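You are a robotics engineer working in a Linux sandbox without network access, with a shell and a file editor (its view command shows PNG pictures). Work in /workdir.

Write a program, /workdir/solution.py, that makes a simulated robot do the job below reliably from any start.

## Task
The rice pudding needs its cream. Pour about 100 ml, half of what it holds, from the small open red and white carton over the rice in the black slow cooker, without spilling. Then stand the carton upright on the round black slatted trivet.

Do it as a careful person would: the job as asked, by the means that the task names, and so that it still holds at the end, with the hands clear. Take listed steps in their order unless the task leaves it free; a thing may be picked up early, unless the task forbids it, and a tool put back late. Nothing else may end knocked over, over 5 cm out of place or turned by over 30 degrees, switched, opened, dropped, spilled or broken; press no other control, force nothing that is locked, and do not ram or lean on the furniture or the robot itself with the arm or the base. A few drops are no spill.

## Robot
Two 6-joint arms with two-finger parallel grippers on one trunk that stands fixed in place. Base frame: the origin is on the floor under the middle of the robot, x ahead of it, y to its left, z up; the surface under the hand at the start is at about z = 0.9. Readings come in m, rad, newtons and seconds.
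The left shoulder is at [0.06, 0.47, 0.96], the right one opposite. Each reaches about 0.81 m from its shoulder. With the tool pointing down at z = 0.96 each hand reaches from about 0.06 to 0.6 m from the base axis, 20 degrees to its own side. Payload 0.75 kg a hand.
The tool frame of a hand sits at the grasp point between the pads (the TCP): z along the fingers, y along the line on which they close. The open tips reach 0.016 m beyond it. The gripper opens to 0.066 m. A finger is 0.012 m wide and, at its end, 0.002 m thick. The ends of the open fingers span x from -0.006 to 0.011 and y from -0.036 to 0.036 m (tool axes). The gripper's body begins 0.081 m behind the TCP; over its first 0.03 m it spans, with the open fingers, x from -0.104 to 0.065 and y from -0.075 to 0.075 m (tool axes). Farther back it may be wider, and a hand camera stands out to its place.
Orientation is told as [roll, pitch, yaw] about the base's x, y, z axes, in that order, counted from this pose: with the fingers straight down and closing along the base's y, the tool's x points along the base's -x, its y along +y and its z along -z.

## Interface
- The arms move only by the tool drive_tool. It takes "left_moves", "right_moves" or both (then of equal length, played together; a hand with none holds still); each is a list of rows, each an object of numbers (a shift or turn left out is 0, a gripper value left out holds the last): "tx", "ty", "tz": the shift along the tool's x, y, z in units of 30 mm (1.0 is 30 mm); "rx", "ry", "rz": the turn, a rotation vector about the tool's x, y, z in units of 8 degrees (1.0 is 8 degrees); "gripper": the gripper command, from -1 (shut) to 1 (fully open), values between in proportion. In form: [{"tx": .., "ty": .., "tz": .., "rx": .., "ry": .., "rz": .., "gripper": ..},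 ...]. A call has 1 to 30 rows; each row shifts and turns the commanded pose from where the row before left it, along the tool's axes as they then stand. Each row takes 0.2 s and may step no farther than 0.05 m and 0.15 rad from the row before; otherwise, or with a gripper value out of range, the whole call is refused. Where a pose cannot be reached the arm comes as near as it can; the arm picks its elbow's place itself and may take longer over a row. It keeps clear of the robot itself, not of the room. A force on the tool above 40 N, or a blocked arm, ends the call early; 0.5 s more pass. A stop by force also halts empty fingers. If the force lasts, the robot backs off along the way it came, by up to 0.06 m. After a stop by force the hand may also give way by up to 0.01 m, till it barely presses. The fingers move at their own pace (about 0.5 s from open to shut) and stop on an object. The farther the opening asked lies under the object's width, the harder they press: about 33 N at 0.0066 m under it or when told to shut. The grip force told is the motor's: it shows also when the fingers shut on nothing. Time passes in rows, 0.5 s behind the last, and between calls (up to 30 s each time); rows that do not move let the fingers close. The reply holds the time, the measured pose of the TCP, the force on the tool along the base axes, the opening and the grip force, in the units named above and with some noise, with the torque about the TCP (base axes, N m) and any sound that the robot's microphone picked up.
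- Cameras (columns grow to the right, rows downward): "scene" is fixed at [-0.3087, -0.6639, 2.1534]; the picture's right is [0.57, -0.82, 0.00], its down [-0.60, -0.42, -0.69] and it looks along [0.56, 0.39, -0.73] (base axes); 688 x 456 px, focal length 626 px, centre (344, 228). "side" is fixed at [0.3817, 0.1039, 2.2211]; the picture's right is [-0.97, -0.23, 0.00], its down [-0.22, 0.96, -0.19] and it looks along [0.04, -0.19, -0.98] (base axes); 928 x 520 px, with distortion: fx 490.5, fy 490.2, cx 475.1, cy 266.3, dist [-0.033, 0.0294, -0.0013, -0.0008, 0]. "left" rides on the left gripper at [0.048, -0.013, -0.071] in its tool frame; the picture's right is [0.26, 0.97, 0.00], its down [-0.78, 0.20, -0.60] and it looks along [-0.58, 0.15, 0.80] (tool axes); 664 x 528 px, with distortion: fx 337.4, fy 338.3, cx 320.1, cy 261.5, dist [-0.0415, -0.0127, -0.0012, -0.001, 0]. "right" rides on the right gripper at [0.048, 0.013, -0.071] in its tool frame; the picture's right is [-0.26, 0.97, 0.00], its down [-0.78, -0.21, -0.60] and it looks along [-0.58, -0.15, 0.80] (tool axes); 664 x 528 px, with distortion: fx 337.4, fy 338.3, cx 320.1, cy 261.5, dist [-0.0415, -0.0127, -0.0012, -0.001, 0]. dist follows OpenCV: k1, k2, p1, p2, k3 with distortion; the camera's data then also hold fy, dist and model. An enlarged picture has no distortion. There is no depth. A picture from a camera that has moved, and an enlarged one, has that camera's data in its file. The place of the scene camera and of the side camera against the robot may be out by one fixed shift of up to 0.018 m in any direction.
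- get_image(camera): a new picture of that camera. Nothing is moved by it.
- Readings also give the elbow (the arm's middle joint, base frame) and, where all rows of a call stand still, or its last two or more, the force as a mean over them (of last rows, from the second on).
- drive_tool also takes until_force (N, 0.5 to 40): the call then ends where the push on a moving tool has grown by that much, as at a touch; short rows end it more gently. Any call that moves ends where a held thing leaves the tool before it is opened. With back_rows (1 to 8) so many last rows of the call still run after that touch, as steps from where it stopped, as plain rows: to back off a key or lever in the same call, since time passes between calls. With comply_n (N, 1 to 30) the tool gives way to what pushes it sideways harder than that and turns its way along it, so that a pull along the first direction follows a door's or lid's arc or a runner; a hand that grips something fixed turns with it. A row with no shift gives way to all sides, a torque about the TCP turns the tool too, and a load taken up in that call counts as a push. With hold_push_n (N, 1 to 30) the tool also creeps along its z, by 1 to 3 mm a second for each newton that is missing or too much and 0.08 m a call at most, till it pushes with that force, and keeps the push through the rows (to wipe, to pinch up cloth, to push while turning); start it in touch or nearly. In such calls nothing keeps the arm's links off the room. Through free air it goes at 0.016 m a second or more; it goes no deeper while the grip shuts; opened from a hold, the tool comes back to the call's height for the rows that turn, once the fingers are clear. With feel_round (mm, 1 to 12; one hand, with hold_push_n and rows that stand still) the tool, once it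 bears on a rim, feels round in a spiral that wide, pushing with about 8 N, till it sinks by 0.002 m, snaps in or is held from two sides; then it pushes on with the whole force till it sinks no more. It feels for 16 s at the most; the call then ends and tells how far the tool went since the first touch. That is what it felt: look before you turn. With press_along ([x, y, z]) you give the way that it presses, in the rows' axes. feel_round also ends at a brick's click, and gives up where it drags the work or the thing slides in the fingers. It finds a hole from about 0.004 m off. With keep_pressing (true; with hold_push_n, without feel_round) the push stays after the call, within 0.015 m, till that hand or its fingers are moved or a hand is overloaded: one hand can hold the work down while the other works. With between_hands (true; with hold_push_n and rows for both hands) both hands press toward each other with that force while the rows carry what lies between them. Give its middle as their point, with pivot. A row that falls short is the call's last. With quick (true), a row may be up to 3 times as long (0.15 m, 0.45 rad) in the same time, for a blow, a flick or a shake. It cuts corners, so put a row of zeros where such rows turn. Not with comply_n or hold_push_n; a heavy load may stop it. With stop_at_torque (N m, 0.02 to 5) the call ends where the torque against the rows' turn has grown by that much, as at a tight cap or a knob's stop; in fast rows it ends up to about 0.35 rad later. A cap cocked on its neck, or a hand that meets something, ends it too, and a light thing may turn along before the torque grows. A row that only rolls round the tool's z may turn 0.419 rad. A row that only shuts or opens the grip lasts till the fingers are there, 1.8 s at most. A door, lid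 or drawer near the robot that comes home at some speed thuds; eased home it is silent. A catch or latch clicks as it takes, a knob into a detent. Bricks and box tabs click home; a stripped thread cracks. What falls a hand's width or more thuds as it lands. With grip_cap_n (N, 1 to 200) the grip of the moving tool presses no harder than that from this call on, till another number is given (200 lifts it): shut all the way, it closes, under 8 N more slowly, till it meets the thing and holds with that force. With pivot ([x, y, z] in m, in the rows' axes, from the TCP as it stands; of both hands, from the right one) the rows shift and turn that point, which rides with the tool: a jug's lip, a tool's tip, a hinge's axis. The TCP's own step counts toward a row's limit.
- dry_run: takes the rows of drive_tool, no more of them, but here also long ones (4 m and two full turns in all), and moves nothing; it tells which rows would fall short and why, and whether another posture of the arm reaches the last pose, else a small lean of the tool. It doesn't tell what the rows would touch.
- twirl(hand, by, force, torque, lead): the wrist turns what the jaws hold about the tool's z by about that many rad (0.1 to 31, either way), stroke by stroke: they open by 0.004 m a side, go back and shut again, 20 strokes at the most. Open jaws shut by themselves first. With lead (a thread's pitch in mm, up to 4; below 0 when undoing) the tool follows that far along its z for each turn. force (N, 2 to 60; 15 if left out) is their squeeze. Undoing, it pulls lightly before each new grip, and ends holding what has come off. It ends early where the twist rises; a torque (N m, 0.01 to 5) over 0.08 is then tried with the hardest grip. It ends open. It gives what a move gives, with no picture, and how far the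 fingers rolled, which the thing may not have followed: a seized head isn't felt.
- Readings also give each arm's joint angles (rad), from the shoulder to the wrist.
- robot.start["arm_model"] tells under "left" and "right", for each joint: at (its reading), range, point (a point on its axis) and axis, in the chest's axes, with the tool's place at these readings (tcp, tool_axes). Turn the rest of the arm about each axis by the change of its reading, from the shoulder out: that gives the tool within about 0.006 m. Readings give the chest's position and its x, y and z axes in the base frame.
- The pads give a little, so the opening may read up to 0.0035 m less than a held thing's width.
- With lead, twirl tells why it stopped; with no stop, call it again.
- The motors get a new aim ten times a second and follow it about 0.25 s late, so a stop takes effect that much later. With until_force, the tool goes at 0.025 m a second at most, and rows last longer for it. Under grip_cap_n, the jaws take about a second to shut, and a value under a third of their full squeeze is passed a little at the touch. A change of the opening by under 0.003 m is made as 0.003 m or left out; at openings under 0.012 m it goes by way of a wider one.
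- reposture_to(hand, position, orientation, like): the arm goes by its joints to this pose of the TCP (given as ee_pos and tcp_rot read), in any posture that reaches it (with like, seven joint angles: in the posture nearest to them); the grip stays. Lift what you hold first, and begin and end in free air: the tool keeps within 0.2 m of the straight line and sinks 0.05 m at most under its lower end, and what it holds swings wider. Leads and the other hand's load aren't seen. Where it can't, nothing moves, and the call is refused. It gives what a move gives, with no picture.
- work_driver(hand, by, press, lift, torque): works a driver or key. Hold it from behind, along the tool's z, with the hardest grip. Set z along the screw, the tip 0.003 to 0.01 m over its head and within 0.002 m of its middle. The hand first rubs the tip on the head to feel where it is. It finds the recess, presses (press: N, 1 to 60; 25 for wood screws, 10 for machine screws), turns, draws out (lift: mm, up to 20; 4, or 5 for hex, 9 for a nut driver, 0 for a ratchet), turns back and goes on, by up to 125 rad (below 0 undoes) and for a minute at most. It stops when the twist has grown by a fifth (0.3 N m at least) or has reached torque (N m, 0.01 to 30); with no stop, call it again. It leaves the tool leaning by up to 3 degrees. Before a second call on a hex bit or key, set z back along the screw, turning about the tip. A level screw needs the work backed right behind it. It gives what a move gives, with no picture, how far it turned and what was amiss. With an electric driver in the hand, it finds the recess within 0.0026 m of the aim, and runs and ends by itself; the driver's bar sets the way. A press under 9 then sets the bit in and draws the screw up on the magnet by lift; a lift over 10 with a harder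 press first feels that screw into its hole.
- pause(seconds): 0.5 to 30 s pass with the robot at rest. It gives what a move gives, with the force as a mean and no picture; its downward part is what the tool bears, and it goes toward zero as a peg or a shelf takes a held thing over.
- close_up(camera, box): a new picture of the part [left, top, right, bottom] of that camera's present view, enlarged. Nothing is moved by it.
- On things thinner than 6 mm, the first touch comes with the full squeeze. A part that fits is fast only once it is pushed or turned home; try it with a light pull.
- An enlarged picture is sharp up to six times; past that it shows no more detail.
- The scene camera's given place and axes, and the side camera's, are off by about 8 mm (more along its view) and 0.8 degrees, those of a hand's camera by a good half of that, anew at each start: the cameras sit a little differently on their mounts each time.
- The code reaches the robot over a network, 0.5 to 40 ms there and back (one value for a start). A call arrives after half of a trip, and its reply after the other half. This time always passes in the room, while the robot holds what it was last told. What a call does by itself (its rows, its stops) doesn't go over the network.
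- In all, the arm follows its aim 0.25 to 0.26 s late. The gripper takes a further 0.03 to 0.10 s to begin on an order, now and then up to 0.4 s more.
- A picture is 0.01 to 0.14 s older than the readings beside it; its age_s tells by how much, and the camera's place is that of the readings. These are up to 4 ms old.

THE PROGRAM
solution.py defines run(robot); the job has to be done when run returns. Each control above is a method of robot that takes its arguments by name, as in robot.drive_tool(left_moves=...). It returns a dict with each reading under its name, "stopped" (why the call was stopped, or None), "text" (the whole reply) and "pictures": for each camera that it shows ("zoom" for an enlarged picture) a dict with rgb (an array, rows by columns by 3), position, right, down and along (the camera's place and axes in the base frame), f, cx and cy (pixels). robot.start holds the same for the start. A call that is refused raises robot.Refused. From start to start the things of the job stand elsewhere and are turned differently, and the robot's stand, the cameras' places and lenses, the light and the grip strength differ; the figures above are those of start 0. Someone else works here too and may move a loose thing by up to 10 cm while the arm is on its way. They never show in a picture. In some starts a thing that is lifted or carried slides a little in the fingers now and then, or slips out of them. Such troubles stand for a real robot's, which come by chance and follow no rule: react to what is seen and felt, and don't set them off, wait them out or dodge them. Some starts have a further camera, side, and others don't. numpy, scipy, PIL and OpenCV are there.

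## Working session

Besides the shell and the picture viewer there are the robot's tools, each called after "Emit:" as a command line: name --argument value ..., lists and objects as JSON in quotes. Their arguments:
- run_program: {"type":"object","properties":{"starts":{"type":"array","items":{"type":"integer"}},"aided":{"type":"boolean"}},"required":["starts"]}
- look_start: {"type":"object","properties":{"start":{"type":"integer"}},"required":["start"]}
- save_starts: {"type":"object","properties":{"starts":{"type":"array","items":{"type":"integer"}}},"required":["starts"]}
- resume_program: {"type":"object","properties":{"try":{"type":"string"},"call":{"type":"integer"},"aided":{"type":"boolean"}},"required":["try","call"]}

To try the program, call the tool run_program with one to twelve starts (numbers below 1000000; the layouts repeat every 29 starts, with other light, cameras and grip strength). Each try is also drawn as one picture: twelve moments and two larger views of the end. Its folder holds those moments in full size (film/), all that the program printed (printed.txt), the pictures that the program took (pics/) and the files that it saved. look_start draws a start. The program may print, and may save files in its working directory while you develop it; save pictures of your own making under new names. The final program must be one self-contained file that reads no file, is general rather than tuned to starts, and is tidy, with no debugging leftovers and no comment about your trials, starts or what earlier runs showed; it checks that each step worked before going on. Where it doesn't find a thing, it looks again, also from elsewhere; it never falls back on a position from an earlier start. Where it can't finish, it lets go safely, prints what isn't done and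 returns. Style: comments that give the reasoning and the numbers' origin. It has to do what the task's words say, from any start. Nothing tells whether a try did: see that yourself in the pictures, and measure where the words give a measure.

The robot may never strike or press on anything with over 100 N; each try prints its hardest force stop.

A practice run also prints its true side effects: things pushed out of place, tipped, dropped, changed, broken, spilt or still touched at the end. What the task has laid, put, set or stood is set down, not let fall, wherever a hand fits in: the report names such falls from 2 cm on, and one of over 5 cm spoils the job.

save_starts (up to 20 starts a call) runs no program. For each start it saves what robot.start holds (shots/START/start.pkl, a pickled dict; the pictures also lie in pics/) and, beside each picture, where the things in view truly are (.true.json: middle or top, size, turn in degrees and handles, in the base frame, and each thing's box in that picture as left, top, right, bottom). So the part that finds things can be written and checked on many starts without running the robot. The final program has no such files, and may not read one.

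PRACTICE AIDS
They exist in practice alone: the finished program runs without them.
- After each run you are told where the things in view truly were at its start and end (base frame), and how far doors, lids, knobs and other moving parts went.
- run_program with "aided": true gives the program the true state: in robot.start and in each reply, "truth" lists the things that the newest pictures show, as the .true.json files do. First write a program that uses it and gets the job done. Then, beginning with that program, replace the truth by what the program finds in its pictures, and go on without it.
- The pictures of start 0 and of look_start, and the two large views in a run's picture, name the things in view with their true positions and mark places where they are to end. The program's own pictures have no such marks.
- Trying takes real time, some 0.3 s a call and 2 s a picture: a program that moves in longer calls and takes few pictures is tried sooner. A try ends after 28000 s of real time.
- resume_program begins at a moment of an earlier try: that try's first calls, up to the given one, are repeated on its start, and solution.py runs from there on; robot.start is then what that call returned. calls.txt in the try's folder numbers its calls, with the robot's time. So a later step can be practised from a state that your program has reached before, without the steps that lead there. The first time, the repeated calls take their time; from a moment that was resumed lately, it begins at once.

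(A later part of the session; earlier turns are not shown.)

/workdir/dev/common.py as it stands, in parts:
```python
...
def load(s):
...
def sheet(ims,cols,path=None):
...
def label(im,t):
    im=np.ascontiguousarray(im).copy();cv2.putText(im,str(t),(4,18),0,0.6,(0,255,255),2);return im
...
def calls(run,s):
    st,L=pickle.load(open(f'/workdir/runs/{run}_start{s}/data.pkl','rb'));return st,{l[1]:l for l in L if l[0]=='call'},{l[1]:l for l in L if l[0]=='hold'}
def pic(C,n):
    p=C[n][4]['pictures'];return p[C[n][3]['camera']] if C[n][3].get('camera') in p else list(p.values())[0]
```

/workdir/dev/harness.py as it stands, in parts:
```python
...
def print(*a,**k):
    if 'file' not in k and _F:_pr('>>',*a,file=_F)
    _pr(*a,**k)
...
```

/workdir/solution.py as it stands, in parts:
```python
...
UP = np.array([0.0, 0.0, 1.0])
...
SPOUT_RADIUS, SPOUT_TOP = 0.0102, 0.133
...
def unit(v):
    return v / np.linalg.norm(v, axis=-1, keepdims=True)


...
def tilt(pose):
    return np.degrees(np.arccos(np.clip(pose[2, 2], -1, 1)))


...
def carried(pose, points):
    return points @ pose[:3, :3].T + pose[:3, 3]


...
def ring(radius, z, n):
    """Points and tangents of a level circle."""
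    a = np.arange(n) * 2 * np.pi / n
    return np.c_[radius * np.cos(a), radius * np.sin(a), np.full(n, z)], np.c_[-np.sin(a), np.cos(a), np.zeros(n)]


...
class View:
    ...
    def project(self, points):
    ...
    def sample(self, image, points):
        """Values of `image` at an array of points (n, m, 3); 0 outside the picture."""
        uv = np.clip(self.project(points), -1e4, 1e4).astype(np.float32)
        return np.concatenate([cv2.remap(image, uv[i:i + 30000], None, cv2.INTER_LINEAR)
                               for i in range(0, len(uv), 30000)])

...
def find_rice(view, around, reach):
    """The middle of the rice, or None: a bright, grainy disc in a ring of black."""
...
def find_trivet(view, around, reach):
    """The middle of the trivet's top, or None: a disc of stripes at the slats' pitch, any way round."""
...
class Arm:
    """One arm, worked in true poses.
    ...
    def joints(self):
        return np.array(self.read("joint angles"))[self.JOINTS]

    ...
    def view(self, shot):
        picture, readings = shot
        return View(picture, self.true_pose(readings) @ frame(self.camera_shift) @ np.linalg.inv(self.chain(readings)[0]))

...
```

```bash
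cd /workdir/dev; cat parts/4_pour.py parts/5_run.py; cat harness.py; cat common.py
```

```text
# ------------------------------------------------------------------------------------- pouring

DRY_TILT = 60  # a carton filled to four fifths would just begin to run here

# The way in over the cooker: how far short of and left of the pouring place, the height, the
# azimuth against the arm's bearing, the pitch and the roll. The carton's lowest corner clears the
# rim (1.085) by 25 mm. The tool ends nearly level and a little to the right, which keeps the elbow
# bent: stretched, the arm takes its own friction for a collision.
WAY_OVER = [(0.26, 0.03, 1.21, 15, 22, 15), (0.14, 0.02, 1.21, 2, 18, 40),
            (0.07, 0.01, 1.195, -6, 13, 55), (0.0, 0.0, 1.18, -10, 10, DRY_TILT)]


def pouring_way(arm, rice):
    """Tool poses from before the cooker to the one that pours. The stream falls about 0.025 m
    beyond the lip, and is aimed at the near half of the rice."""
    bearing = heading(rice - arm.points[0])
    outward = upright(0, bearing)
    landing = rice + carried(outward, np.array([-0.035, 0, 0]))
    throw = carried(hand(0, bearing + WAY_OVER[-1][3], WAY_OVER[-1][4], 88) @ arm.held, UP * (SPOUT_TOP + 0.025))
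    slid_down = max(np.linalg.inv(arm.held)[2, 3] - GRIP[2, 3], 0)
    place = np.r_[(landing - throw)[:2], slid_down]
    return [hand(place + carried(outward, np.array([-short, left, z])), bearing + azimuth, pitch, roll)
            for short, left, z, azimuth, pitch, roll in WAY_OVER]


def roll_to(arm, wanted, rate=12):
    """Tip the carton to this tilt with the last joint alone; the others would stick and slip."""
    roll = np.zeros(6)
    for _ in range(4):
        roll[5] -= np.radians(wanted - tilt(arm.true_pose(arm.goal + roll) @ arm.held))
    arm.drive(arm.goal + np.outer(eased(abs(np.degrees(roll[5])) / rate), roll))


def tip(arm):
    dry = below_lip(check_hold(arm), arm.pose() @ arm.held)
    for t in [*range(62, 74, 2), *range(74, 94)]:
        roll_to(arm, t)
        wet = below_lip(check_hold(arm), arm.pose() @ arm.held)
        log("      wet", t, round(tilt(arm.pose() @ arm.held), 1), wet.sum() / 4, dry.sum() / 4)
    for _ in range(3):
        arm.reading = arm.robot.pause(seconds=3)
        wet = below_lip(check_hold(arm), arm.pose() @ arm.held)
        log("      wet", t, round(tilt(arm.pose() @ arm.held), 1), wet.sum() / 4, dry.sum() / 4)


# ------------------------------------------------------------------------------------- the job

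def place_on(trivet, handle):
    """Where on the trivet the carton goes.

    The trivet may overhang the counter's edge, and then tips under a load on the robot's side of its
    middle. So the aim is 0.01 m beyond that, and gives way only to clear the handle by 0.02 m.
    """
    steps = np.arange(-0.036, 0.037, 0.002)
    places = trivet + grid(steps, steps, [0])
    ahead, aside, _ = np.moveaxis(handle[::5] - places[:, None], -1, 0)
    gap = np.hypot(np.maximum(ahead - TOP_HALF[1], 0), np.maximum(np.abs(aside) - 0.036, 0)).min(1, initial=0.02)
    return places[np.argmin(apart(places, trivet + [0.01, 0, 0]) - 5 * gap)]


class Job:
    """The two steps. Each can be begun anew after a mishap, with the hands empty."""

    def __init__(self, robot):
        self.right, self.left = Arm(robot, "right"), Arm(robot, "left")
        self.handle = None

    def pour(self):
        arm = self.right
        shot, rice = locate_rice(arm)
        pick_up(arm, locate_carton(arm, search(arm, find_carton)))
        rice = find_rice(arm.view(shot), rice, 0.06)  # the same picture, now that the arm's offsets are known
        if rice is None:
            raise Trouble("the rice was not found again")
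        arm.move(frame(np.r_[arm.pose()[:2, 3], 1.13], arm.pose()[:3, :3]), pouring_way(arm, rice)[0])
        check_hold(arm)
        arm.allow_for_lag()
        way = pouring_way(arm, rice)
        try:
            arm.move(*way[1:3], speed=0.08, spin=15)
            check_hold(arm)
            arm.allow_for_lag()
            arm.move(pouring_way(arm, rice)[-1], speed=0.05, spin=10)
            tip(arm)
        finally:
            if arm.held is not None and tilt(arm.pose() @ arm.held) > DRY_TILT + 2:
                roll_to(arm, DRY_TILT)
            reach = apart(arm.pose()[:3, 3], arm.points[0])
            back = [pose for pose in way[:0:-1] if apart(pose[:3, 3], arm.points[0]) < reach - 0.02] + way[:1]
            arm.move(*(frame(UP * 0.01) @ pose for pose in back), speed=0.08, spin=15)

    def hand_over(self, trivet):
        """Stand the carton where both arms reach it, short of the trivet and turned so that each
        hand comes at a face. Returns its foot."""
        arm = self.right
        check_hold(arm)
        for _ in range(3):
            spot = np.array([0.36, min(trivet[1] - 0.18, 0.0), COUNTER])
            azimuth = heading(spot - arm.points[0]) + 14
            arm.move(*(standing(arm, np.r_[spot[:2], z], azimuth) for z in (1.0, CARRY_LEVEL)))
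            # The trivet may have been moved meanwhile; where the arm hides it, the touch must tell.
            now = (find_trivet(view, trivet, 0.15) for view in fixed_views(arm.robot))
            trivet = next((place for place in now if place is not None), trivet)
            if trivet[1] - spot[1] > 0.15:
                return set_down(arm, spot, azimuth)[:3, 3], trivet
        raise Trouble("no free place was found to hand the carton over")

    def watch(self, carton, trivet):
        """The carton's foot and the trivet's middle in one picture of the right hand's camera, which
        gives the way from one to the other to 3 mm. The carton's given height settles its distance."""
        view = self.right.view(self.right.snap())
        trivet = find_trivet(view, trivet, 0.15)
        # The two arms disagree by up to 0.03 m.
        seen, quality = best_fit(view, [frame(shift) @ carton for shift in grid([-0.02, 0, 0.02], [-0.02, 0, 0.02], [0])])
        if trivet is None or quality < 0.42:
            raise Trouble("the right hand's camera does not see both the carton and the trivet")
        if self.handle is None:
            self.handle = find_handle(view, trivet)
        sight = carried(seen, UP * TOP / 2) - view.eye
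        return view.eye + sight * (carton[2, 3] + TOP / 2 - view.eye[2]) / sight[2] - carton[:3, 2] * TOP / 2, trivet

    def carry_over(self, trivet):
        """Bring the carton over its place on the trivet. Its own camera is blind behind the carton, so
        the left hand is guided by the right one's."""
        arm = self.left
        for _ in range(6):
            check_hold(arm)
            carton = arm.pose() @ arm.held
            seen, trivet = self.watch(carton, trivet)
            goal = place_on(trivet, self.handle)
            to_left = (carton[:3, 3] - seen) * [1, 1, 0]
            if apart(goal, seen) < 0.006:
                return goal + to_left, trivet
            way = [goal]
            if apart(goal, seen) > 0.025:  # a longer way leads round the handle, on the robot's side
                lane = min(goal[0], seen[0], self.handle[:, 0].min(initial=1) - 0.07)
                way = [[lane, seen[1], 0], [lane, goal[1], 0], goal]
            arm.move(*(standing(arm, np.r_[(place + to_left)[:2], CARRY_LEVEL], 0) for place in way), speed=0.08)
            arm.allow_for_lag()
        raise Trouble("the carton could not be brought over the trivet")

    def stand_on_trivet(self):
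        right, left = self.right, self.left
        trivet = locate_trivet(left)
        if right.held is None:  # begun anew: the carton may be anywhere
            foot = next(search(left, find_carton), None)
            if foot is None or apart(foot, trivet) > 0.25:
                pick_up(right, locate_carton(right, search(right, find_carton)))
            elif apart(foot, trivet) < TRIVET_RADIUS:
                foot[2] = TRIVET_TOP
        if right.held is not None:
            foot, trivet = self.hand_over(trivet)
        lookout = np.array([0.4, min(trivet[1] - 0.33, -0.13), 1.23])
        right.swing(hand(lookout, heading(trivet - lookout) - 6, 28, 15))
        pick_up(left, locate_carton(left, itertools.chain([foot], search(left, find_carton))))
        goal, trivet = self.carry_over(trivet)
        carton = sight_carton(left, set_down(left, goal, 0))
        if carton is None or tilt(carton) > 3.5:  # a tipped trivet leans by 8 degrees
            raise Trouble("the carton does not stand upright")
        if apart(*self.watch(carton, trivet)) > 0.055:  # its foot would reach the rim
            raise Trouble("the carton does not stand well on the trivet")


def run(robot):
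    job = Job(robot)
    steps = [(job.pour, "pouring the cream"), (job.stand_on_trivet, "standing the carton on the trivet")]
    failures = 0
    while steps and failures < 5:
        try:
            steps[0][0]()
            steps.pop(0)
        except (Trouble, robot.Refused) as trouble:
            failures += 1
            print(f"While {steps[0][1]}: {trouble}.")
            for arm in (job.left, job.right):
                try:
                    make_safe(arm)
                except (Trouble, robot.Refused) as trouble:
                    print(f"While clearing the {arm.side} hand: {trouble}.")
    print("Not done: " + " and ".join(name for _, name in steps) + "." if steps else "Done.")


# ---- practice harness
import pickle as _pk, traceback as _tb, sys as _sys
_run=run;_LOG=[];_F=None;_ROB=None
np.set_printoptions(suppress=True,linewidth=200)
def log(*a):print(*a,file=_F,flush=True)
def _truth():return _ROB.T.get('heavy cream carton')
class _Rob:
    def __init__(s,r):s._r=r;s.start=r.start;s.Refused=getattr(r,'Refused',Exception);s.n=0;s.T={};s.t=0
    def __getattr__(s,n):
        def f(**k):
            r=getattr(s._r,n)(**k);s.n+=1;s.T.update({t['name']:t for t in r.get('truth') or []});s.t=r.get('time',s.t)
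            _LOG.append(('call',s.n,n,k,{a:b for a,b in r.items() if a!='text'}))
            if r.get('stopped') or 'sound' in r.get('text','') or 'short' in r.get('text',''):log('   !!',s.n,r.get('stopped'),[l for l in r['text'].split('\n') if 'sound' in l or 'short' in l])
            return r
        return f
_drive=Arm.drive
def _d(s,path):
    try:_drive(s,path)
    finally:
        g=s.true_pose(path[-1]);p=s.pose()
        log(f'{_ROB.n:3d} t{_ROB.t:6.1f} {s.side[0]} n{len(path):2d} goal',g[:3,3].round(3),'err',((p-g)[:3,3]*1000).round(),np.degrees(turn_vector(p@np.linalg.inv(g))).round(1),'q',s.goal.round(2),'F',round(float(np.linalg.norm(s.read('ft_force')))),'w',s.read('grip_width'),s.read('grasp_force'))
Arm.drive=_d
_fit=fit_carton;_Q=[]
def fit_carton(*a,**k):
    r=_fit(*a,**k);_Q.append(r[1]);return r
_ch=check_hold
def check_hold(arm,*a,**k):
    _Q.clear();r=_ch(arm,*a,**k);c=arm.pose()@arm.held;t=_truth();g=np.linalg.inv(arm.held)
    log(f'{_ROB.n:3d}    hold q{max(_Q):.2f} tcp',(g[:3,3]*1000).round(1),'pitch %.1f'%np.degrees(np.arcsin(-g[2,2])),'side %.1f'%np.degrees(g[2,1]),'tilt %.1f'%tilt(c),'foot',c[:3,3].round(3),('TRUE',t['tilt'],((carried(c,UP*.0665)-t['centre'])*1000).round()) if t else '')
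    _LOG.append(('hold',_ROB.n,arm.side,arm.held,arm.pose(),arm.camera_shift,arm.offsets,arm.joints(),_ROB.t));return r
_sc=sight_carton
def sight_carton(arm,*a,**k):
    _Q.clear();c=_sc(arm,*a,**k);t=_truth()
    log(f'{_ROB.n:3d}    sight q{max(_Q+[0]):.2f}',None if c is None else (c[:3,3].round(4),round(heading(c[:3,0]),1),round(tilt(c),1)),'off',np.degrees(arm.offsets).round(1),'cam',(arm.camera_shift*1000).round(1));return c
def _wrap(n):
    f=globals()[n]
    def g(*a,**k):
        r=f(*a,**k);log('      ',n,None if r is None else np.round(r,3));return r
    globals()[n]=g
for _n in('find_rice','find_trivet','place_on'):_wrap(_n)
_w=Job.watch
def _watch(s,*a):
    _Q.clear();r=_w(s,*a);h=s.handle;log(f'{_ROB.n:3d}    watch q{max(_Q):.2f}',r[0].round(3),'to trivet',((r[1]-r[0])[:2]*1000).round(),'handle',len(h),h[h[:,0].argmin()].round(3) if len(h) else '');return r
Job.watch=_watch
_pr=print
def print(*a,**k):
    if 'file' not in k and _F:_pr('>>',*a,file=_F)
    _pr(*a,**k)
def run(robot):
    global _F,_ROB
    _F=open('log.txt','w');_ROB=_Rob(robot)
    try:_run(_ROB)
    except Exception:
        log(_tb.format_exc());print(_tb.format_exc()[-300:])
    _pk.dump((robot.start,_LOG),open('data.pkl','wb'))
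import pickle, json, os, numpy as np, cv2
def load(s):
    d=pickle.load(open(f'/workdir/shots/{s}/start.pkl','rb'))
    T={}
    for c in ('left','right','side','scene'):
        f=f'/workdir/shots/{s}/pics/000_{c}.true.json'
        if os.path.exists(f):
            for t in json.load(open(f))['things']:
                T.setdefault(t['name'],{}).update({k:v for k,v in t.items() if k!='box'})
                if 'box' in t: T[t['name']]['box_'+c]=t['box']
    return d,T
def sheet(ims,cols,path=None):
    h=max(i.shape[0] for i in ims);w=max(i.shape[1] for i in ims)
    rows=(len(ims)+cols-1)//cols
    S=np.zeros((rows*h,cols*w,3),np.uint8)
    for k,i in enumerate(ims):
        if i.ndim==2: i=np.dstack([i]*3)
        S[k//cols*h:k//cols*h+i.shape[0],k%cols*w:k%cols*w+i.shape[1]]=i
    if path: cv2.imwrite(path,S[...,::-1])
    return S
def label(im,t):
    im=np.ascontiguousarray(im).copy();cv2.putText(im,str(t),(4,18),0,0.6,(0,255,255),2);return im
STARTS=[1,2,3,4,5,6,8,9,15,17,25,26]
def data(s,run='007'):
    st,D=pickle.load(open(f'/workdir/runs/{run}_start{s}/data.pkl','rb'));return st,{d['tag']:d for d in D}
def calls(run,s):
    st,L=pickle.load(open(f'/workdir/runs/{run}_start{s}/data.pkl','rb'));return st,{l[1]:l for l in L if l[0]=='call'},{l[1]:l for l in L if l[0]=='hold'}
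def pic(C,n):
    p=C[n][4]['pictures'];return p[C[n][3]['camera']] if C[n][3].get('camera') in p else list(p.values())[0]
```

```bash
cd /workdir/dev; ls; ls ../runs | tail -20; cat ../runs/009_start103/log.txt | cut -c1-190 | head -70
```

```text
a.png
b.png
ba.pkl
base.py
base2.py
common.py
cposes.pkl
exp.py
fake.py
fake2.py
fing.py
fing2.py
fing3.py
fing4.py
harness.py
kin.py
lag.py
mk.sh
mk2.sh
off.pkl
p1.png
p6.png
p9.png
parts
parts_v1
pw.py
t1.py
t2.py
t3.py
t4.py
tc.py
tc2.py
tc3.py
tc4.py
tc5.py
tcal.py
tj.py
tobs.py
tr.py
vis.py
007_start2
007_start25
007_start26
007_start3
007_start4
007_start5
007_start6
007_start8
007_start9
008_start1
008_start6
008_start9
009_start103
009_start105
009_start107
009_start110
009_start111
009_start116
009_start123
009_start99
  2 t   8.4 r n31 goal [ 0.53  -0.462  1.23 ] err [-1.  2.  1.] [ 0.2 -0.1  0.3] q [-0.13 -0.1   1.39  0.43  1.    2.36] F 18 w 0.066 0.0
       find_rice [ 0.748 -0.38   0.945]
  4 t  10.9 r n 3 goal [ 0.559 -0.447  1.23 ] err [-1. -1.  2.] [ 0.  -0.1 -0. ] q [-0.09  0.01  1.27  0.41  1.01  2.39] F 22 w 0.066 0.1
       find_rice [ 0.744 -0.386  0.945]
  7 t  16.8 r n14 goal [ 0.293 -0.236  1.23 ] err [-2. -0.  4.] [ 0.1 -0.5 -0.1] q [ 0.49 -0.52  1.76  0.55  1.13  2.22] F 15 w 0.066 0.2
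  8    sight q0.60 (array([ 0.3922, -0.0518,  0.9006]), np.float64(1.1), np.float64(0.4)) off [ 0.   0.4  1.   1.5 -1.7 -0.8] cam [0.3 2.3 1. ]
  9 t  22.8 r n 5 goal [ 0.396 -0.21   1.162] err [-2.  2.  3.] [ 0.  -0.4  0.3] q [ 0.29 -0.02  1.48  0.85  1.44  1.82] F 19 w 0.066 0.0
 10    sight q0.61 (array([ 0.3855, -0.049 ,  0.8997]), np.float64(-178.8), np.float64(0.3)) off [-0.   0.1  0.8  2.  -0.6 -1. ] cam [0.3 2.3 1. ]
 11 t  26.4 r n 8 goal [ 0.387 -0.149  1.06 ] err [ 0. -2.  3.] [-0.4 -0.3  0. ] q [0.39 0.07 1.89 1.3  1.1  1.31] F 7 w 0.066 0.1
 12    sight q0.61 (array([ 0.3826, -0.049 ,  0.8989]), np.float64(-178.6), np.float64(0.2)) off [-0.  -0.1  0.8  2.1 -0.2 -0.8] cam [0.3 2.3 1. ]
 13 t  29.5 r n 5 goal [ 0.384 -0.107  1.009] err [-0. -1. -1.] [-0.1 -0.2  0. ] q [0.5  0.2  1.91 1.42 0.98 1.16] F 7 w 0.066 0.0
 14    sight q0.59 (array([ 0.3821, -0.048 ,  0.8992]), np.float64(-178.4), np.float64(0.3)) off [-0.  -0.2  0.8  2.1 -0.1 -0.8] cam [0.3 2.3 1. ]
 15 t  33.7 r n11 goal [ 0.382 -0.048  0.99 ] err [ 2. -0. -2.] [-0.  -0.  -0.4] q [0.63 0.32 1.8  1.48 0.87 1.16] F 16 w 0.066 0.1
 17    hold q0.55 tcp [-0.8 -0.8 87.6] pitch 21.7 side 0.1 tilt 0.6 foot [ 0.383 -0.048  0.9  ] ('TRUE', 0, array([-7.,  2., -1.]))
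 18 t  38.1 r n 7 goal [ 0.383 -0.047  1.028] err [  1.   2. -13.] [-0.8  0.9  0.1] q [0.63 0.26 1.75 1.41 0.88 1.29] F 12 w 0.0539 16.7
 19    hold q0.59 tcp [ -0.7   3.  114.5] pitch 21.8 side 0.1 tilt 1.1 foot [ 0.381 -0.043  0.901] ('TRUE', 1, array([-7.,  2., -0.]))
 20 t  39.9 r n 5 goal [ 0.383 -0.051  1.055] err [-2.  2. -7.] [-0.4  0.2  0.4] q [0.62 0.22 1.72 1.34 0.9  1.39] F 11 w 0.0538 16.2
 21    hold q0.57 tcp [ -0.7   3.  114.5] pitch 21.8 side 0.1 tilt 0.4 foot [ 0.379 -0.046  0.933] ('TRUE', 0, array([-7.,  2., -1.]))
       find_rice [ 0.738 -0.37   0.945]
 22 t  45.0 r n21 goal [ 0.454 -0.425  1.234] err [-5.  0.  5.] [ 0.8 -0.7  0.1] q [-0.13 -0.42  1.81  0.72  0.76  2.08] F 6 w 0.0538 16.8
 23    hold q0.56 tcp [ -0.7   3.  114.5] pitch 21.8 side 0.1 tilt 13.4 foot [ 0.464 -0.446  1.127] ('TRUE', 13, array([-3.,  8., -4.]))
 24 t  49.4 r n18 goal [ 0.645 -0.417  1.219] err [-2.  0.  4.] [ 1.1 -0.1 -0.3] q [ 0.11  0.11  1.4  -0.29  0.28  2.46] F 20 w 0.0539 16.4
 25    hold q0.58 tcp [ -0.7   3.  114.5] pitch 21.8 side 0.1 tilt 51.9 foot [ 0.676 -0.5    1.151] ('TRUE', 51, array([-4., 10., -3.]))
 26 t  52.2 r n10 goal [ 0.715 -0.417  1.204] err [ 2.  0. -2.] [0.3 0.1 0.1] q [ 0.13  0.37  1.13 -0.61  0.28  2.69] F 25 w 0.0539 16.3
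 27    hold q0.59 tcp [ -0.7   3.  114.5] pitch 21.8 side 0.1 tilt 58.2 foot [ 0.75  -0.508  1.141] ('TRUE', 58, array([-3., 10., -4.]))
 28 t  53.6 r n 3 goal [ 0.715 -0.417  1.204] err [ 2.  1. -1.] [0.2 0.1 0. ] q [ 0.13  0.37  1.13 -0.61  0.28  2.62] F 18 w 0.0539 16.5
 29    hold q0.60 tcp [ -0.7   3.  114.5] pitch 21.8 side 0.1 tilt 61.8 foot [ 0.751 -0.511  1.148] ('TRUE', 61, array([-3., 11., -4.]))
      wet 62 61.8 2.0 4.5
 30 t  55.0 r n 3 goal [ 0.715 -0.417  1.204] err [ 3.  0. -2.] [ 0.   0.2 -0. ] q [ 0.13  0.37  1.13 -0.61  0.28  2.58] F 10 w 0.0539 15.9
 31    hold q0.41 tcp [ -0.7   3.  114.5] pitch 21.8 side 0.1 tilt 63.9 foot [ 0.752 -0.513  1.151] ('TRUE', 63, array([-3., 11., -5.]))
      wet 64 63.9 0.0 4.5
 32 t  56.4 r n 3 goal [ 0.715 -0.417  1.204] err [ 3.  0. -2.] [ 0.1  0.3 -0. ] q [ 0.13  0.37  1.13 -0.61  0.28  2.55] F 11 w 0.0539 15.9
 33    hold q0.39 tcp [ -0.7   3.  114.5] pitch 21.8 side 0.1 tilt 65.8 foot [ 0.753 -0.515  1.154] ('TRUE', 65, array([-3., 11., -5.]))
      wet 66 65.8 0.0 4.5
 34 t  57.9 r n 3 goal [ 0.715 -0.417  1.204] err [ 3.  0. -1.] [-0.3 -0.2 -0. ] q [ 0.13  0.37  1.13 -0.61  0.28  2.51] F 2 w 0.0538 16.5
 35    hold q0.42 tcp [ -0.7   3.  114.5] pitch 21.8 side 0.1 tilt 68.3 foot [ 0.754 -0.517  1.16 ] ('TRUE', 68, array([-2., 11., -5.]))
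      wet 68 68.3 0.0 4.5
 36 t  59.4 r n 3 goal [ 0.715 -0.417  1.204] err [ 3. -0. -2.] [-0.   0.1 -0.1] q [ 0.13  0.37  1.13 -0.61  0.28  2.47] F 10 w 0.0538 16.4
 37    hold q0.49 tcp [ -0.7   3.  114.5] pitch 21.8 side 0.1 tilt 70.0 foot [ 0.754 -0.518  1.162] ('TRUE', 69, array([-2., 10., -4.]))
      wet 70 70.0 0.0 4.5
 38 t  60.8 r n 3 goal [ 0.715 -0.417  1.204] err [ 3. -0. -1.] [ 0.2  0.1 -0.3] q [ 0.13  0.37  1.13 -0.61  0.28  2.43] F 5 w 0.0538 15.7
 39    hold q0.53 tcp [ -0.7   3.  114.5] pitch 21.8 side 0.1 tilt 71.8 foot [ 0.754 -0.52   1.166] ('TRUE', 71, array([-3., 10., -5.]))
      wet 72 71.8 0.0 4.5
 40 t  62.2 r n 3 goal [ 0.715 -0.417  1.204] err [ 3.  1. -1.] [-0.  -0.   0.1] q [ 0.13  0.37  1.13 -0.61  0.28  2.39] F 3 w 0.0539 16.3
 41    hold q0.45 tcp [ -0.7   3.  114.5] pitch 21.8 side 0.1 tilt 74.1 foot [ 0.756 -0.519  1.17 ] ('TRUE', 74, array([-2., 10., -5.]))
      wet 74 74.1 0.0 4.5
 42 t  63.8 r n 3 goal [ 0.715 -0.417  1.204] err [ 3. -0. -2.] [-0.6  0.2 -0.1] q [ 0.13  0.37  1.13 -0.61  0.28  2.38] F 4 w 0.0538 16.5
 43    hold q0.53 tcp [ -0.7   3.  114.5] pitch 21.8 side 0.1 tilt 75.6 foot [ 0.756 -0.522  1.172] ('TRUE', 75, array([-3., 10., -4.]))
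      wet 75 75.6 0.0 4.5
 44 t  65.2 r n 3 goal [ 0.715 -0.417  1.204] err [ 3.  0. -2.] [-0.2  0.2  0. ] q [ 0.13  0.37  1.13 -0.61  0.28  2.36] F 6 w 0.0538 16.5
 45    hold q0.54 tcp [ -0.7   3.  114.5] pitch 21.8 side 0.1 tilt 76.1 foot [ 0.756 -0.521  1.173] ('TRUE', 76, array([-3., 10., -4.]))
      wet 76 76.1 0.0 4.5
 46 t  66.6 r n 3 goal [ 0.715 -0.417  1.204] err [ 3.  1. -2.] [-0.3  0.2  0.1] q [ 0.13  0.37  1.13 -0.61  0.28  2.34] F 14 w 0.0538 16.4
 47    hold q0.52 tcp [ -0.7   3.  114.5] pitch 21.8 side 0.1 tilt 77.2 foot [ 0.757 -0.521  1.175] ('TRUE', 77, array([-3., 11., -4.]))
      wet 77 77.2 0.0 4.5
 48 t  68.0 r n 3 goal [ 0.715 -0.417  1.204] err [ 3.  2. -3.] [-0.1  0.5  0.4] q [ 0.13  0.37  1.13 -0.61  0.28  2.32] F 18 w 0.0538 16.2
 49    hold q0.54 tcp [ -0.7   3.  114.5] pitch 21.8 side 0.1 tilt 78.0 foot [ 0.757 -0.52   1.175] ('TRUE', 77, array([-3.,  9., -4.]))
      wet 78 78.0 0.0 4.5
 50 t  69.5 r n 3 goal [ 0.715 -0.417  1.204] err [ 3.  1. -2.] [-0.3  0.1  0.1] q [ 0.13  0.37  1.13 -0.61  0.28  2.3 ] F 6 w 0.0539 16.1
 51    hold q0.55 tcp [ -0.7   3.  114.5] pitch 21.8 side 0.1 tilt 79.2 foot [ 0.757 -0.522  1.179] ('TRUE', 79, array([-3., 10., -4.]))
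      wet 79 79.2 2.0 4.5
 52 t  71.0 r n 3 goal [ 0.715 -0.417  1.204] err [ 4. -0. -3.] [-0.4  0.  -0.1] q [ 0.13  0.37  1.13 -0.61  0.28  2.28] F 4 w 0.0538 16.6
 53    hold q0.40 tcp [ -0.7   3.  114.5] pitch 21.8 side 0.1 tilt 80.4 foot [ 0.758 -0.523  1.181] ('TRUE', 80, array([-2., 10., -5.]))
      wet 80 80.4 2.5 4.5
 54 t  72.4 r n 3 goal [ 0.715 -0.417  1.204] err [ 3.  1. -3.] [-0.   0.2  0.1] q [ 0.13  0.37  1.13 -0.61  0.28  2.26] F 11 w 0.0539 15.4
 55    hold q0.40 tcp [ -0.7   3.  114.5] pitch 21.8 side 0.1 tilt 81.0 foot [ 0.759 -0.522  1.181] ('TRUE', 80, array([-3., 10., -5.]))
      wet 81 81.0 1.5 4.5
 56 t  73.8 r n 3 goal [ 0.715 -0.417  1.204] err [ 3.  1. -3.] [-0.2  0.2  0.1] q [ 0.13  0.37  1.13 -0.61  0.28  2.24] F 6 w 0.0539 16.3
 57    hold q0.39 tcp [ -0.7   3.  114.5] pitch 21.8 side 0.1 tilt 82.1 foot [ 0.759 -0.522  1.184] ('TRUE', 81, array([-3., 10., -5.]))
      wet 82 82.1 20.25 4.5
```

```bash
cd /workdir/dev; cat pw.py | head -40; cat tobs.py | head -40; python3 - <<'E'
import json
d=json.load(open('/workdir/shots/0/pics/000_side.true.json'))
for t in d['things']:
    if 'carton' in t['name'] or 'rice' in t['name']: print(t)
print([t['name'] for t in d['things']], d.keys())
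E
```

```text
import sys;sys.path.insert(0,'/workdir')
from common import *
from solution import *
import solution as S
S.Arm.note_fingers=lambda *a:0
for n in (0,1,2,3,4,5,6,7,8):
    st,T=load(n);print(n,T['stoneware crock']['centre'],T['heavy cream carton']['centre'],st['chest position'],st['arm_model']['right']['point'][0])
class R:pass
print(st['arm_model']['right']['range'])
held=np.linalg.inv(GRIP)
for n in (0,):
  st,T=load(n);R.start=st;a=Arm(R,'right')
  for cy in(-.3,-.45):
    rice=np.array([.76,cy-.025,.945]);b=heading(rice-a.points[0]);print('bearing',b)
    for yaw in(10,0,-10,-20,-30):
      for pitch in(10,15,22):
        land=rice+carried(upright(0,b),np.array([-.03,0,0]))
        throw=carried(hand(0,b+yaw,pitch,88)@held,UP*(SPOUT_TOP+.025))
        tcp=np.r_[(land-throw)[:2],1.18]
        out=[]
        for roll in(60,100):
          try:q=a.solve(hand(tcp,b+yaw,pitch,roll),np.array([0,.5,1.,0.2,0,1.8]));out.append(q.round(2))
          except Trouble:out.append(None)
        print(yaw,pitch,tcp.round(3),*out)
from common import *
import sys,time;sys.path.insert(0,'/workdir')
from solution import *
import solution as S
S.Arm.note_fingers=lambda *a:0
class R:pass
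ims=[]
for s in(1,6,9):
    st,C,H=calls('008',s);R.start=st;a=Arm(R,'right');h=H[65];a.offsets=h[6];a.camera_shift=h[5];a.reading=C[72][4];q=a.joints()
    for n in(73,91,101):
        v=a.view((pic(C,n),q));T={t['name']:t for t in C[n][4]['truth']};tv=np.array(T['trivet']['centre']);c=np.array(T['heavy cream carton']['centre'])
        t0=time.time();t=find_trivet(v,tv,.15);dbg=np.round(DBG,2)
        g=upright(c-UP*.0665+[.02,-.015,0],T['heavy cream carton']['yaw']+3)
        f,qq=best_fit(v,[frame(d)@g for d in grid([-.02,0,.02],[-.02,0,.02],[0])])
        m=carried(f,UP*.0665);m2=v.eye+(m-v.eye)*(c[2]-v.eye[2])/(m[2]-v.eye[2])
        hp=find_handle(v,tv);e=hp[hp[:,0].argmin()] if len(hp) else None
        print(s,n,'trivet err',None if t is None else((t-tv)[:2]*1000).round(),dbg,'carton err',((m-c)*1000).round(),((m2-c)*1000).round(),'q %.2f tilt %.1f'%(qq,tilt(f)),'handle',len(hp),None if e is None else e.round(3),'%.1fs'%(time.time()-t0))
        im=pic(C,n)['rgb'].copy()
        for u in v.project(hp).astype(int):im[min(max(u[1],0),527),min(u[0],663)]=(0,255,0)
        ims.append(im[:330,130:560])
    # constrained hold fit through the pour
    held=H[17][3];out=[]
    for n,h in H.items():
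        if h[2]!='right':continue
        a.offsets=h[6];v=a.view((pic(C,n),h[7]));t0=time.time();f,qq=fit_carton(v,h[4]@held,slack=.008,pads=h[4]);g=np.linalg.inv(np.linalg.inv(h[4])@f);out.append([*g[:3,3]*1000,np.degrees(np.arcsin(-g[2,2])),qq,time.time()-t0])
    out=np.array(out);print(out.min(0).round(2),out.max(0).round(2))
sheet(ims,3,'a.png')
{'name': 'heavy cream carton', 'centre': [0.39, -0.05, 0.966], 'size': [0.057, 0.057, 0.133], 'yaw': -90.0, 'tilt': 0, 'foot_top_z': [0.9, 1.033], 'box': [472, 285, 498, 316]}
['heavy cream carton', 'stoneware crock', 'trivet', 'lid', 'stoneware jug', 'measuring cup', 'slow cooker dial', 'cinnamon sugar jar', 'spoon', 'top drawer'] dict_keys(['time_s', 'things'])
```

```bash
cd /workdir/dev; cat > wet.py <<'E'
from common import *
import sys,time;sys.path.insert(0,'/workdir')
from solution import *
import solution as S
S.Arm.note_fingers=lambda *a:0
class R:pass
run=sys.argv[1]
def zone(view, carton,o=(-0.010,0.010),d=(0.004,0.020)):
    axis = carton[:3, 2]
    down = unit(axis * axis[2] - UP)
    lip = carried(carton, UP * SPOUT_TOP) + SPOUT_RADIUS * down
    out, drop = np.meshgrid(np.arange(*o, 0.0005), np.arange(*d, 0.0005))
    P=lip + out[..., None] * axis + drop[..., None] * down
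    rgb=view.sample(view.rgb,P)
    light = rgb[..., 1] > 90
    return cv2.morphologyEx(light.astype(np.uint8), cv2.MORPH_OPEN, np.ones((3, 3))) > 0,P,rgb
ims=[]
for s in map(int,sys.argv[2:]):
    st,C,H=calls(run,s);R.start=st;a=Arm(R,'right');row=[];sub=[]
    for n,h in H.items():
        if h[2]!='right':continue
        c=h[4]@h[3]
        if tilt(c)<57:continue
        a.offsets=h[6];a.camera_shift=h[5];v=a.view((pic(C,n),h[7]))
        w,P,rgb=zone(v,c);row.append((round(tilt(c),1),int(w.sum()/4)))
        _,P2,big=zone(v,c,(-.03,.03),(-.015,.045))
        big=np.ascontiguousarray(big.astype(np.uint8));cv2.rectangle(big,(40,38),(80,70),(0,255,0),1)
        sub.append((tilt(c),label(big,'%.0f %d'%(tilt(c),w.sum()/4))))
    print(s,' '.join(f'{t:.0f}:{w}' for t,w in row))
    for t in (62,72,78,80,81,82,83,84,86,89,92):
        ims.append(min(sub,key=lambda x:abs(x[0]-t))[1])
    ims.append(sub[-1][1])
sheet(ims,12,'a.png')
E
python3 wet.py 009 99 103 105 107 110 111 116 123
```

```text
99 58:1 62:0 64:0 66:1 68:0 70:0 72:0 74:0 75:1 76:1 77:0 78:0 79:0 80:10 81:59 82:66 83:64 84:100 85:93 86:56 87:59 88:113 89:94 90:111 91:85 92:67 94:77 94:45 94:8 94:4
103 58:20 62:15 64:15 66:15 68:7 70:0 72:1 74:0 76:1 76:1 77:1 78:1 79:1 80:0 81:8 82:54 83:73 84:53 85:130 86:130 87:115 88:124 89:113 90:142 91:135 93:134 93:143 93:19 93:34 94:50
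105 58:1 62:0 64:0 66:0 68:0 70:0 72:0 74:0 75:0 76:0 77:0 78:1 79:0 80:0 81:3 82:17 83:39 84:70 85:67 86:54 87:74 88:53 89:86 90:86 91:74 92:78 94:72 93:28 94:10 94:0
107 59:0 62:2 64:1 66:1 68:1 70:1 72:0 74:0 75:1 76:1 77:1 78:1 79:0 80:0 81:4 82:41 83:52 84:58 85:96 87:63 87:81 88:83 89:87 90:87 91:85 92:77 93:79 93:38 93:17 93:0
110 58:0 62:2 64:2 66:1 68:2 70:1 72:1 74:0 75:0 76:0 77:1 78:3 79:4 80:4 81:2 82:38 83:60 84:81 85:64 86:101 87:64 88:87 89:78 90:79 91:91 92:85 93:117 93:38 93:0 93:1
111 57:0 62:0 64:0 66:1 68:2 70:2 72:2 74:1 75:1 76:1 77:2 78:1 79:0 80:0 81:14 82:48 84:83 84:77 85:96 87:91 88:100 89:88 90:82 90:94 92:86 93:88 94:87 94:23 94:15 94:6
116 57:0 62:3 64:1 66:1 68:2 70:2 72:0 74:0 75:0 76:0 77:0 78:0 79:0 80:0 81:6 82:25 83:34 84:70 85:71 86:71 87:81 88:29 89:76 90:81 91:59 92:87 93:85 93:10 93:2 93:5
123 59:1 62:0 64:0 66:0 68:0 70:0 72:0 74:0 75:0 76:0 77:0 78:0 79:0 80:0 81:9 82:22 83:54 84:54 85:36 86:65 87:24 89:76 89:62 90:88 91:83 92:60 93:97 93:22 93:1 93:1
```

View /workdir/dev/a.png

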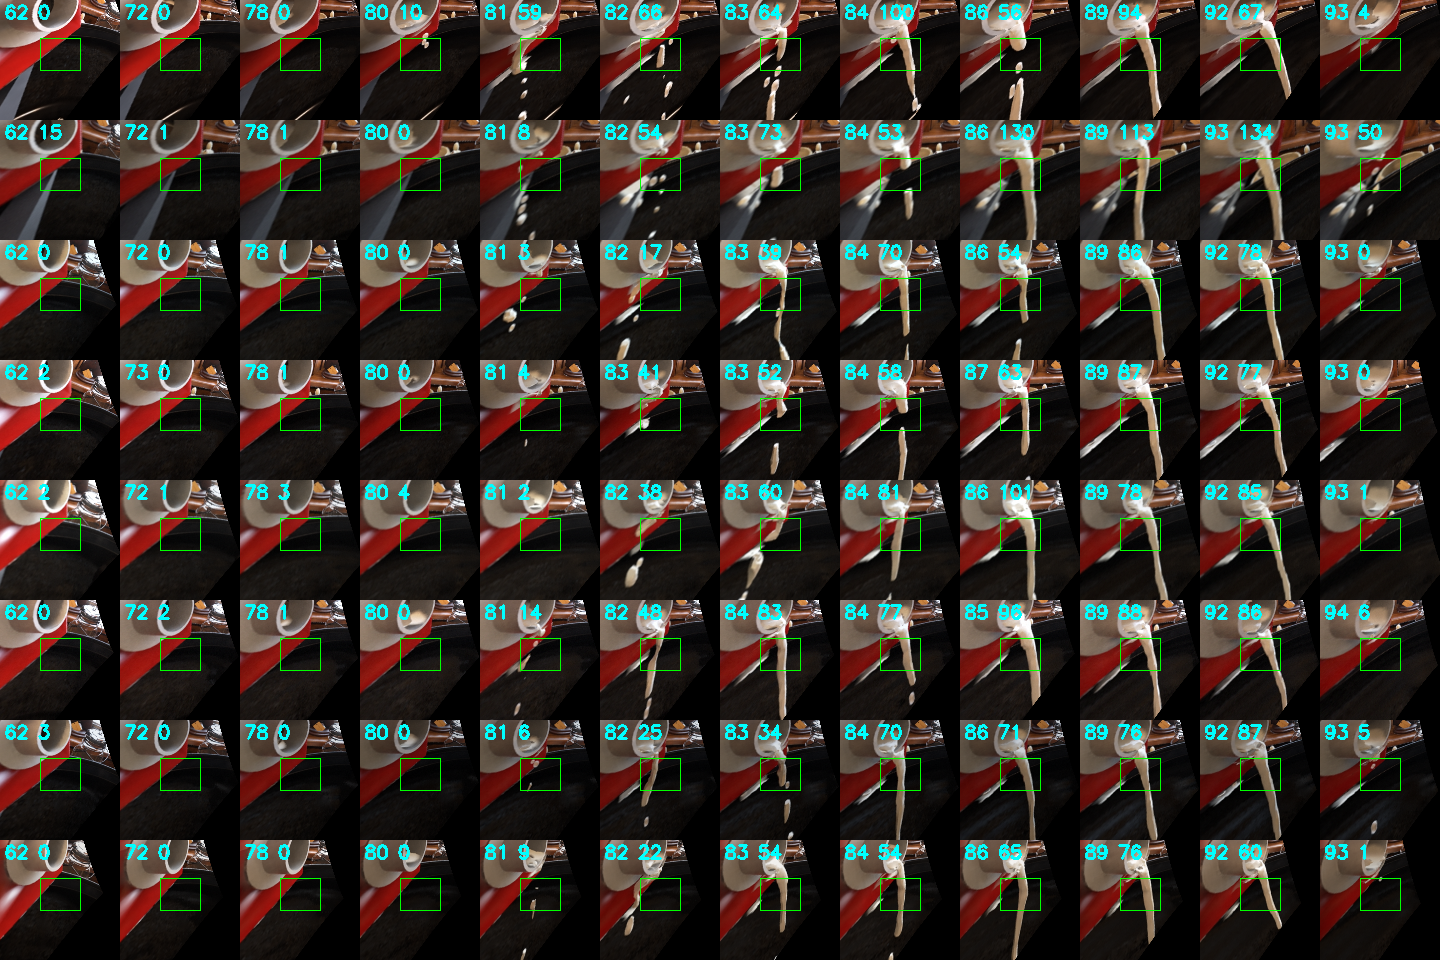

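```bash
cd /workdir/dev; cat > rc.py <<'E'
from common import *
import sys,time;sys.path.insert(0,'/workdir')
from solution import *
import solution as S
S.Arm.note_fingers=lambda *a:0
class R:pass
_b=S.best_of;SC=[]
def b(p,s):
    r=_b(p,s);SC.append(r);return r
S.best_of=b
run=sys.argv[1];ims=[]
for s in map(int,sys.argv[2:]):
    st,C,H=calls(run,s);R.start=st;a=Arm(R,'right')
    T={}
    for c in C.values():T.update({t['name']:t for t in c[4].get('truth') or []})
    cr=np.array(T['stoneware crock']['centre']);out=[]
    for n,h in H.items():
        if h[2]!='right':continue
        c=h[4]@h[3]
        if 10<tilt(c)<60 and len(out)<3:
            a.offsets=h[6];a.camera_shift=h[5];v=a.view((pic(C,n),h[7]))
            find_rice(v,cr,.15);p,sc=SC[-1];out.append('%.0f %s %.2f'%(tilt(c),((p-cr)[:2]*1000).round(),sc))
            if len(out)==2:
                im=pic(C,n)['rgb'].copy()
                for u in v.project(p+ring(.067,0,40)[0]).astype(int):cv2.circle(im,tuple(u),2,(0,255,0),-1)
                ims.append(cv2.resize(im,None,fx=.5,fy=.5))
    print(s,out)
    # trivet scores in watch
    o=[]
    hr=[h for h in H.values() if h[2]=='right'][-1];a.offsets=hr[6];a.camera_shift=hr[5]
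    for n,c in C.items():
        if n>hr[1] and c[2]=='drive_tool':a.reading=c[4]
        if n>hr[1] and c[2]=='get_image' and c[3]['camera']=='right':
            v=a.view((pic(C,n),a.joints()));tv=np.array(T['trivet']['centre']);t=find_trivet(v,tv,.15);p,sc=SC[-1]
            o.append('%.2f %s'%(sc,None if t is None else((t-tv)[:2]*1000).round()))
    print('   ',o[:7])
sheet(ims,4,'a.png')
E
python3 rc.py 009 99 103 105 107 110 111 116 123
```

```text
       find_rice None
       find_rice None
       find_rice None
99 ['13 [ 188. -202.] 0.27', '52 [ -8. -18.] 0.27', '58 [ 56. -72.] 0.17']
       find_trivet [0.313 0.161 0.918]
       find_trivet [0.312 0.165 0.918]
       find_trivet [0.312 0.164 0.918]
       find_trivet [0.312 0.163 0.918]
    ['0.34 [-12.  -7.]', '0.32 [-13.  -3.]', '0.37 [-13.  -4.]', '0.34 [-13.  -5.]']
       find_rice [ 0.964 -0.516  0.945]
       find_rice [ 0.762 -0.322  0.945]
       find_rice None
103 ['13 [ 214. -166.] 0.35', '52 [12. 28.] 0.40', '58 [ 52. -40.] 0.22']
       find_trivet [0.327 0.196 0.918]
       find_trivet [0.322 0.198 0.918]
       find_trivet [0.326 0.197 0.918]
    ['0.35 [-11.  -6.]', '0.36 [-16.  -4.]', '0.36 [-12.  -5.]']
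       find_rice None
       find_rice [ 0.748 -0.378  0.945]
       find_rice None
105 ['14 [ 176. -166.] 0.20', '52 [ -2. -28.] 0.38', '58 [ 58. -74.] 0.20']
       find_trivet [0.365 0.169 0.918]
       find_trivet [0.365 0.17  0.918]
       find_trivet [0.365 0.17  0.918]
    ['0.35 [-3. -7.]', '0.37 [-3. -6.]', '0.34 [-3. -6.]']
       find_rice None
       find_rice [ 0.748 -0.47   0.945]
       find_rice None
107 ['13 [ 204. -222.] 0.19', '52 [ -2. -20.] 0.39', '59 [ 48. -76.] 0.21']
       find_trivet [0.337 0.151 0.918]
       find_trivet [0.336 0.153 0.918]
       find_trivet [0.336 0.153 0.918]
    ['0.35 [-6. -8.]', '0.39 [-7. -6.]', '0.35 [-7. -6.]']
       find_rice [ 0.972 -0.51   0.945]
       find_rice [ 0.74  -0.358  0.945]
       find_rice None
110 ['13 [ 222. -160.] 0.34', '52 [-10.  -8.] 0.33', '58 [ 106. -212.] 0.22']
       find_trivet None
       find_trivet None
       find_trivet None
       find_trivet None
    ['0.25 None', '0.26 None', '0.24 None', '0.21 None']
       find_rice None
       find_rice None
       find_rice None
111 ['12 [ 214. -224.] 0.22', '50 [ -6. -50.] 0.29', '57 [ 50. -94.] 0.16']
       find_trivet [0.368 0.19  0.918]
       find_trivet [0.368 0.192 0.918]
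       find_trivet [0.369 0.191 0.918]
       find_trivet [0.369 0.192 0.918]
    ['0.45 [ 10. -22.]', '0.40 [ 10. -20.]', '0.40 [ 11. -21.]', '0.37 [ 11. -20.]']
       find_rice None
       find_rice [ 0.744 -0.38   0.945]
       find_rice None
116 ['13 [ 216. -188.] 0.28', '51 [ -6. -30.] 0.35', '57 [ 52. -68.] 0.17']
       find_trivet [0.349 0.214 0.918]
       find_trivet [0.351 0.214 0.918]
       find_trivet [0.351 0.214 0.918]
    ['0.40 [-7. -7.]', '0.37 [-5. -7.]', '0.34 [-5. -7.]']
       find_rice None
       find_rice None
       find_rice None
123 ['14 [ 214. -196.] 0.27', '52 [ -4. -36.] 0.17', '59 [  66. -216.] 0.13']
       find_trivet [0.326 0.18  0.918]
       find_trivet [0.326 0.18  0.918]
       find_trivet [0.326 0.179 0.918]
    ['0.30 [ -5. -12.]', '0.36 [ -5. -12.]', '0.30 [ -5. -13.]']
```

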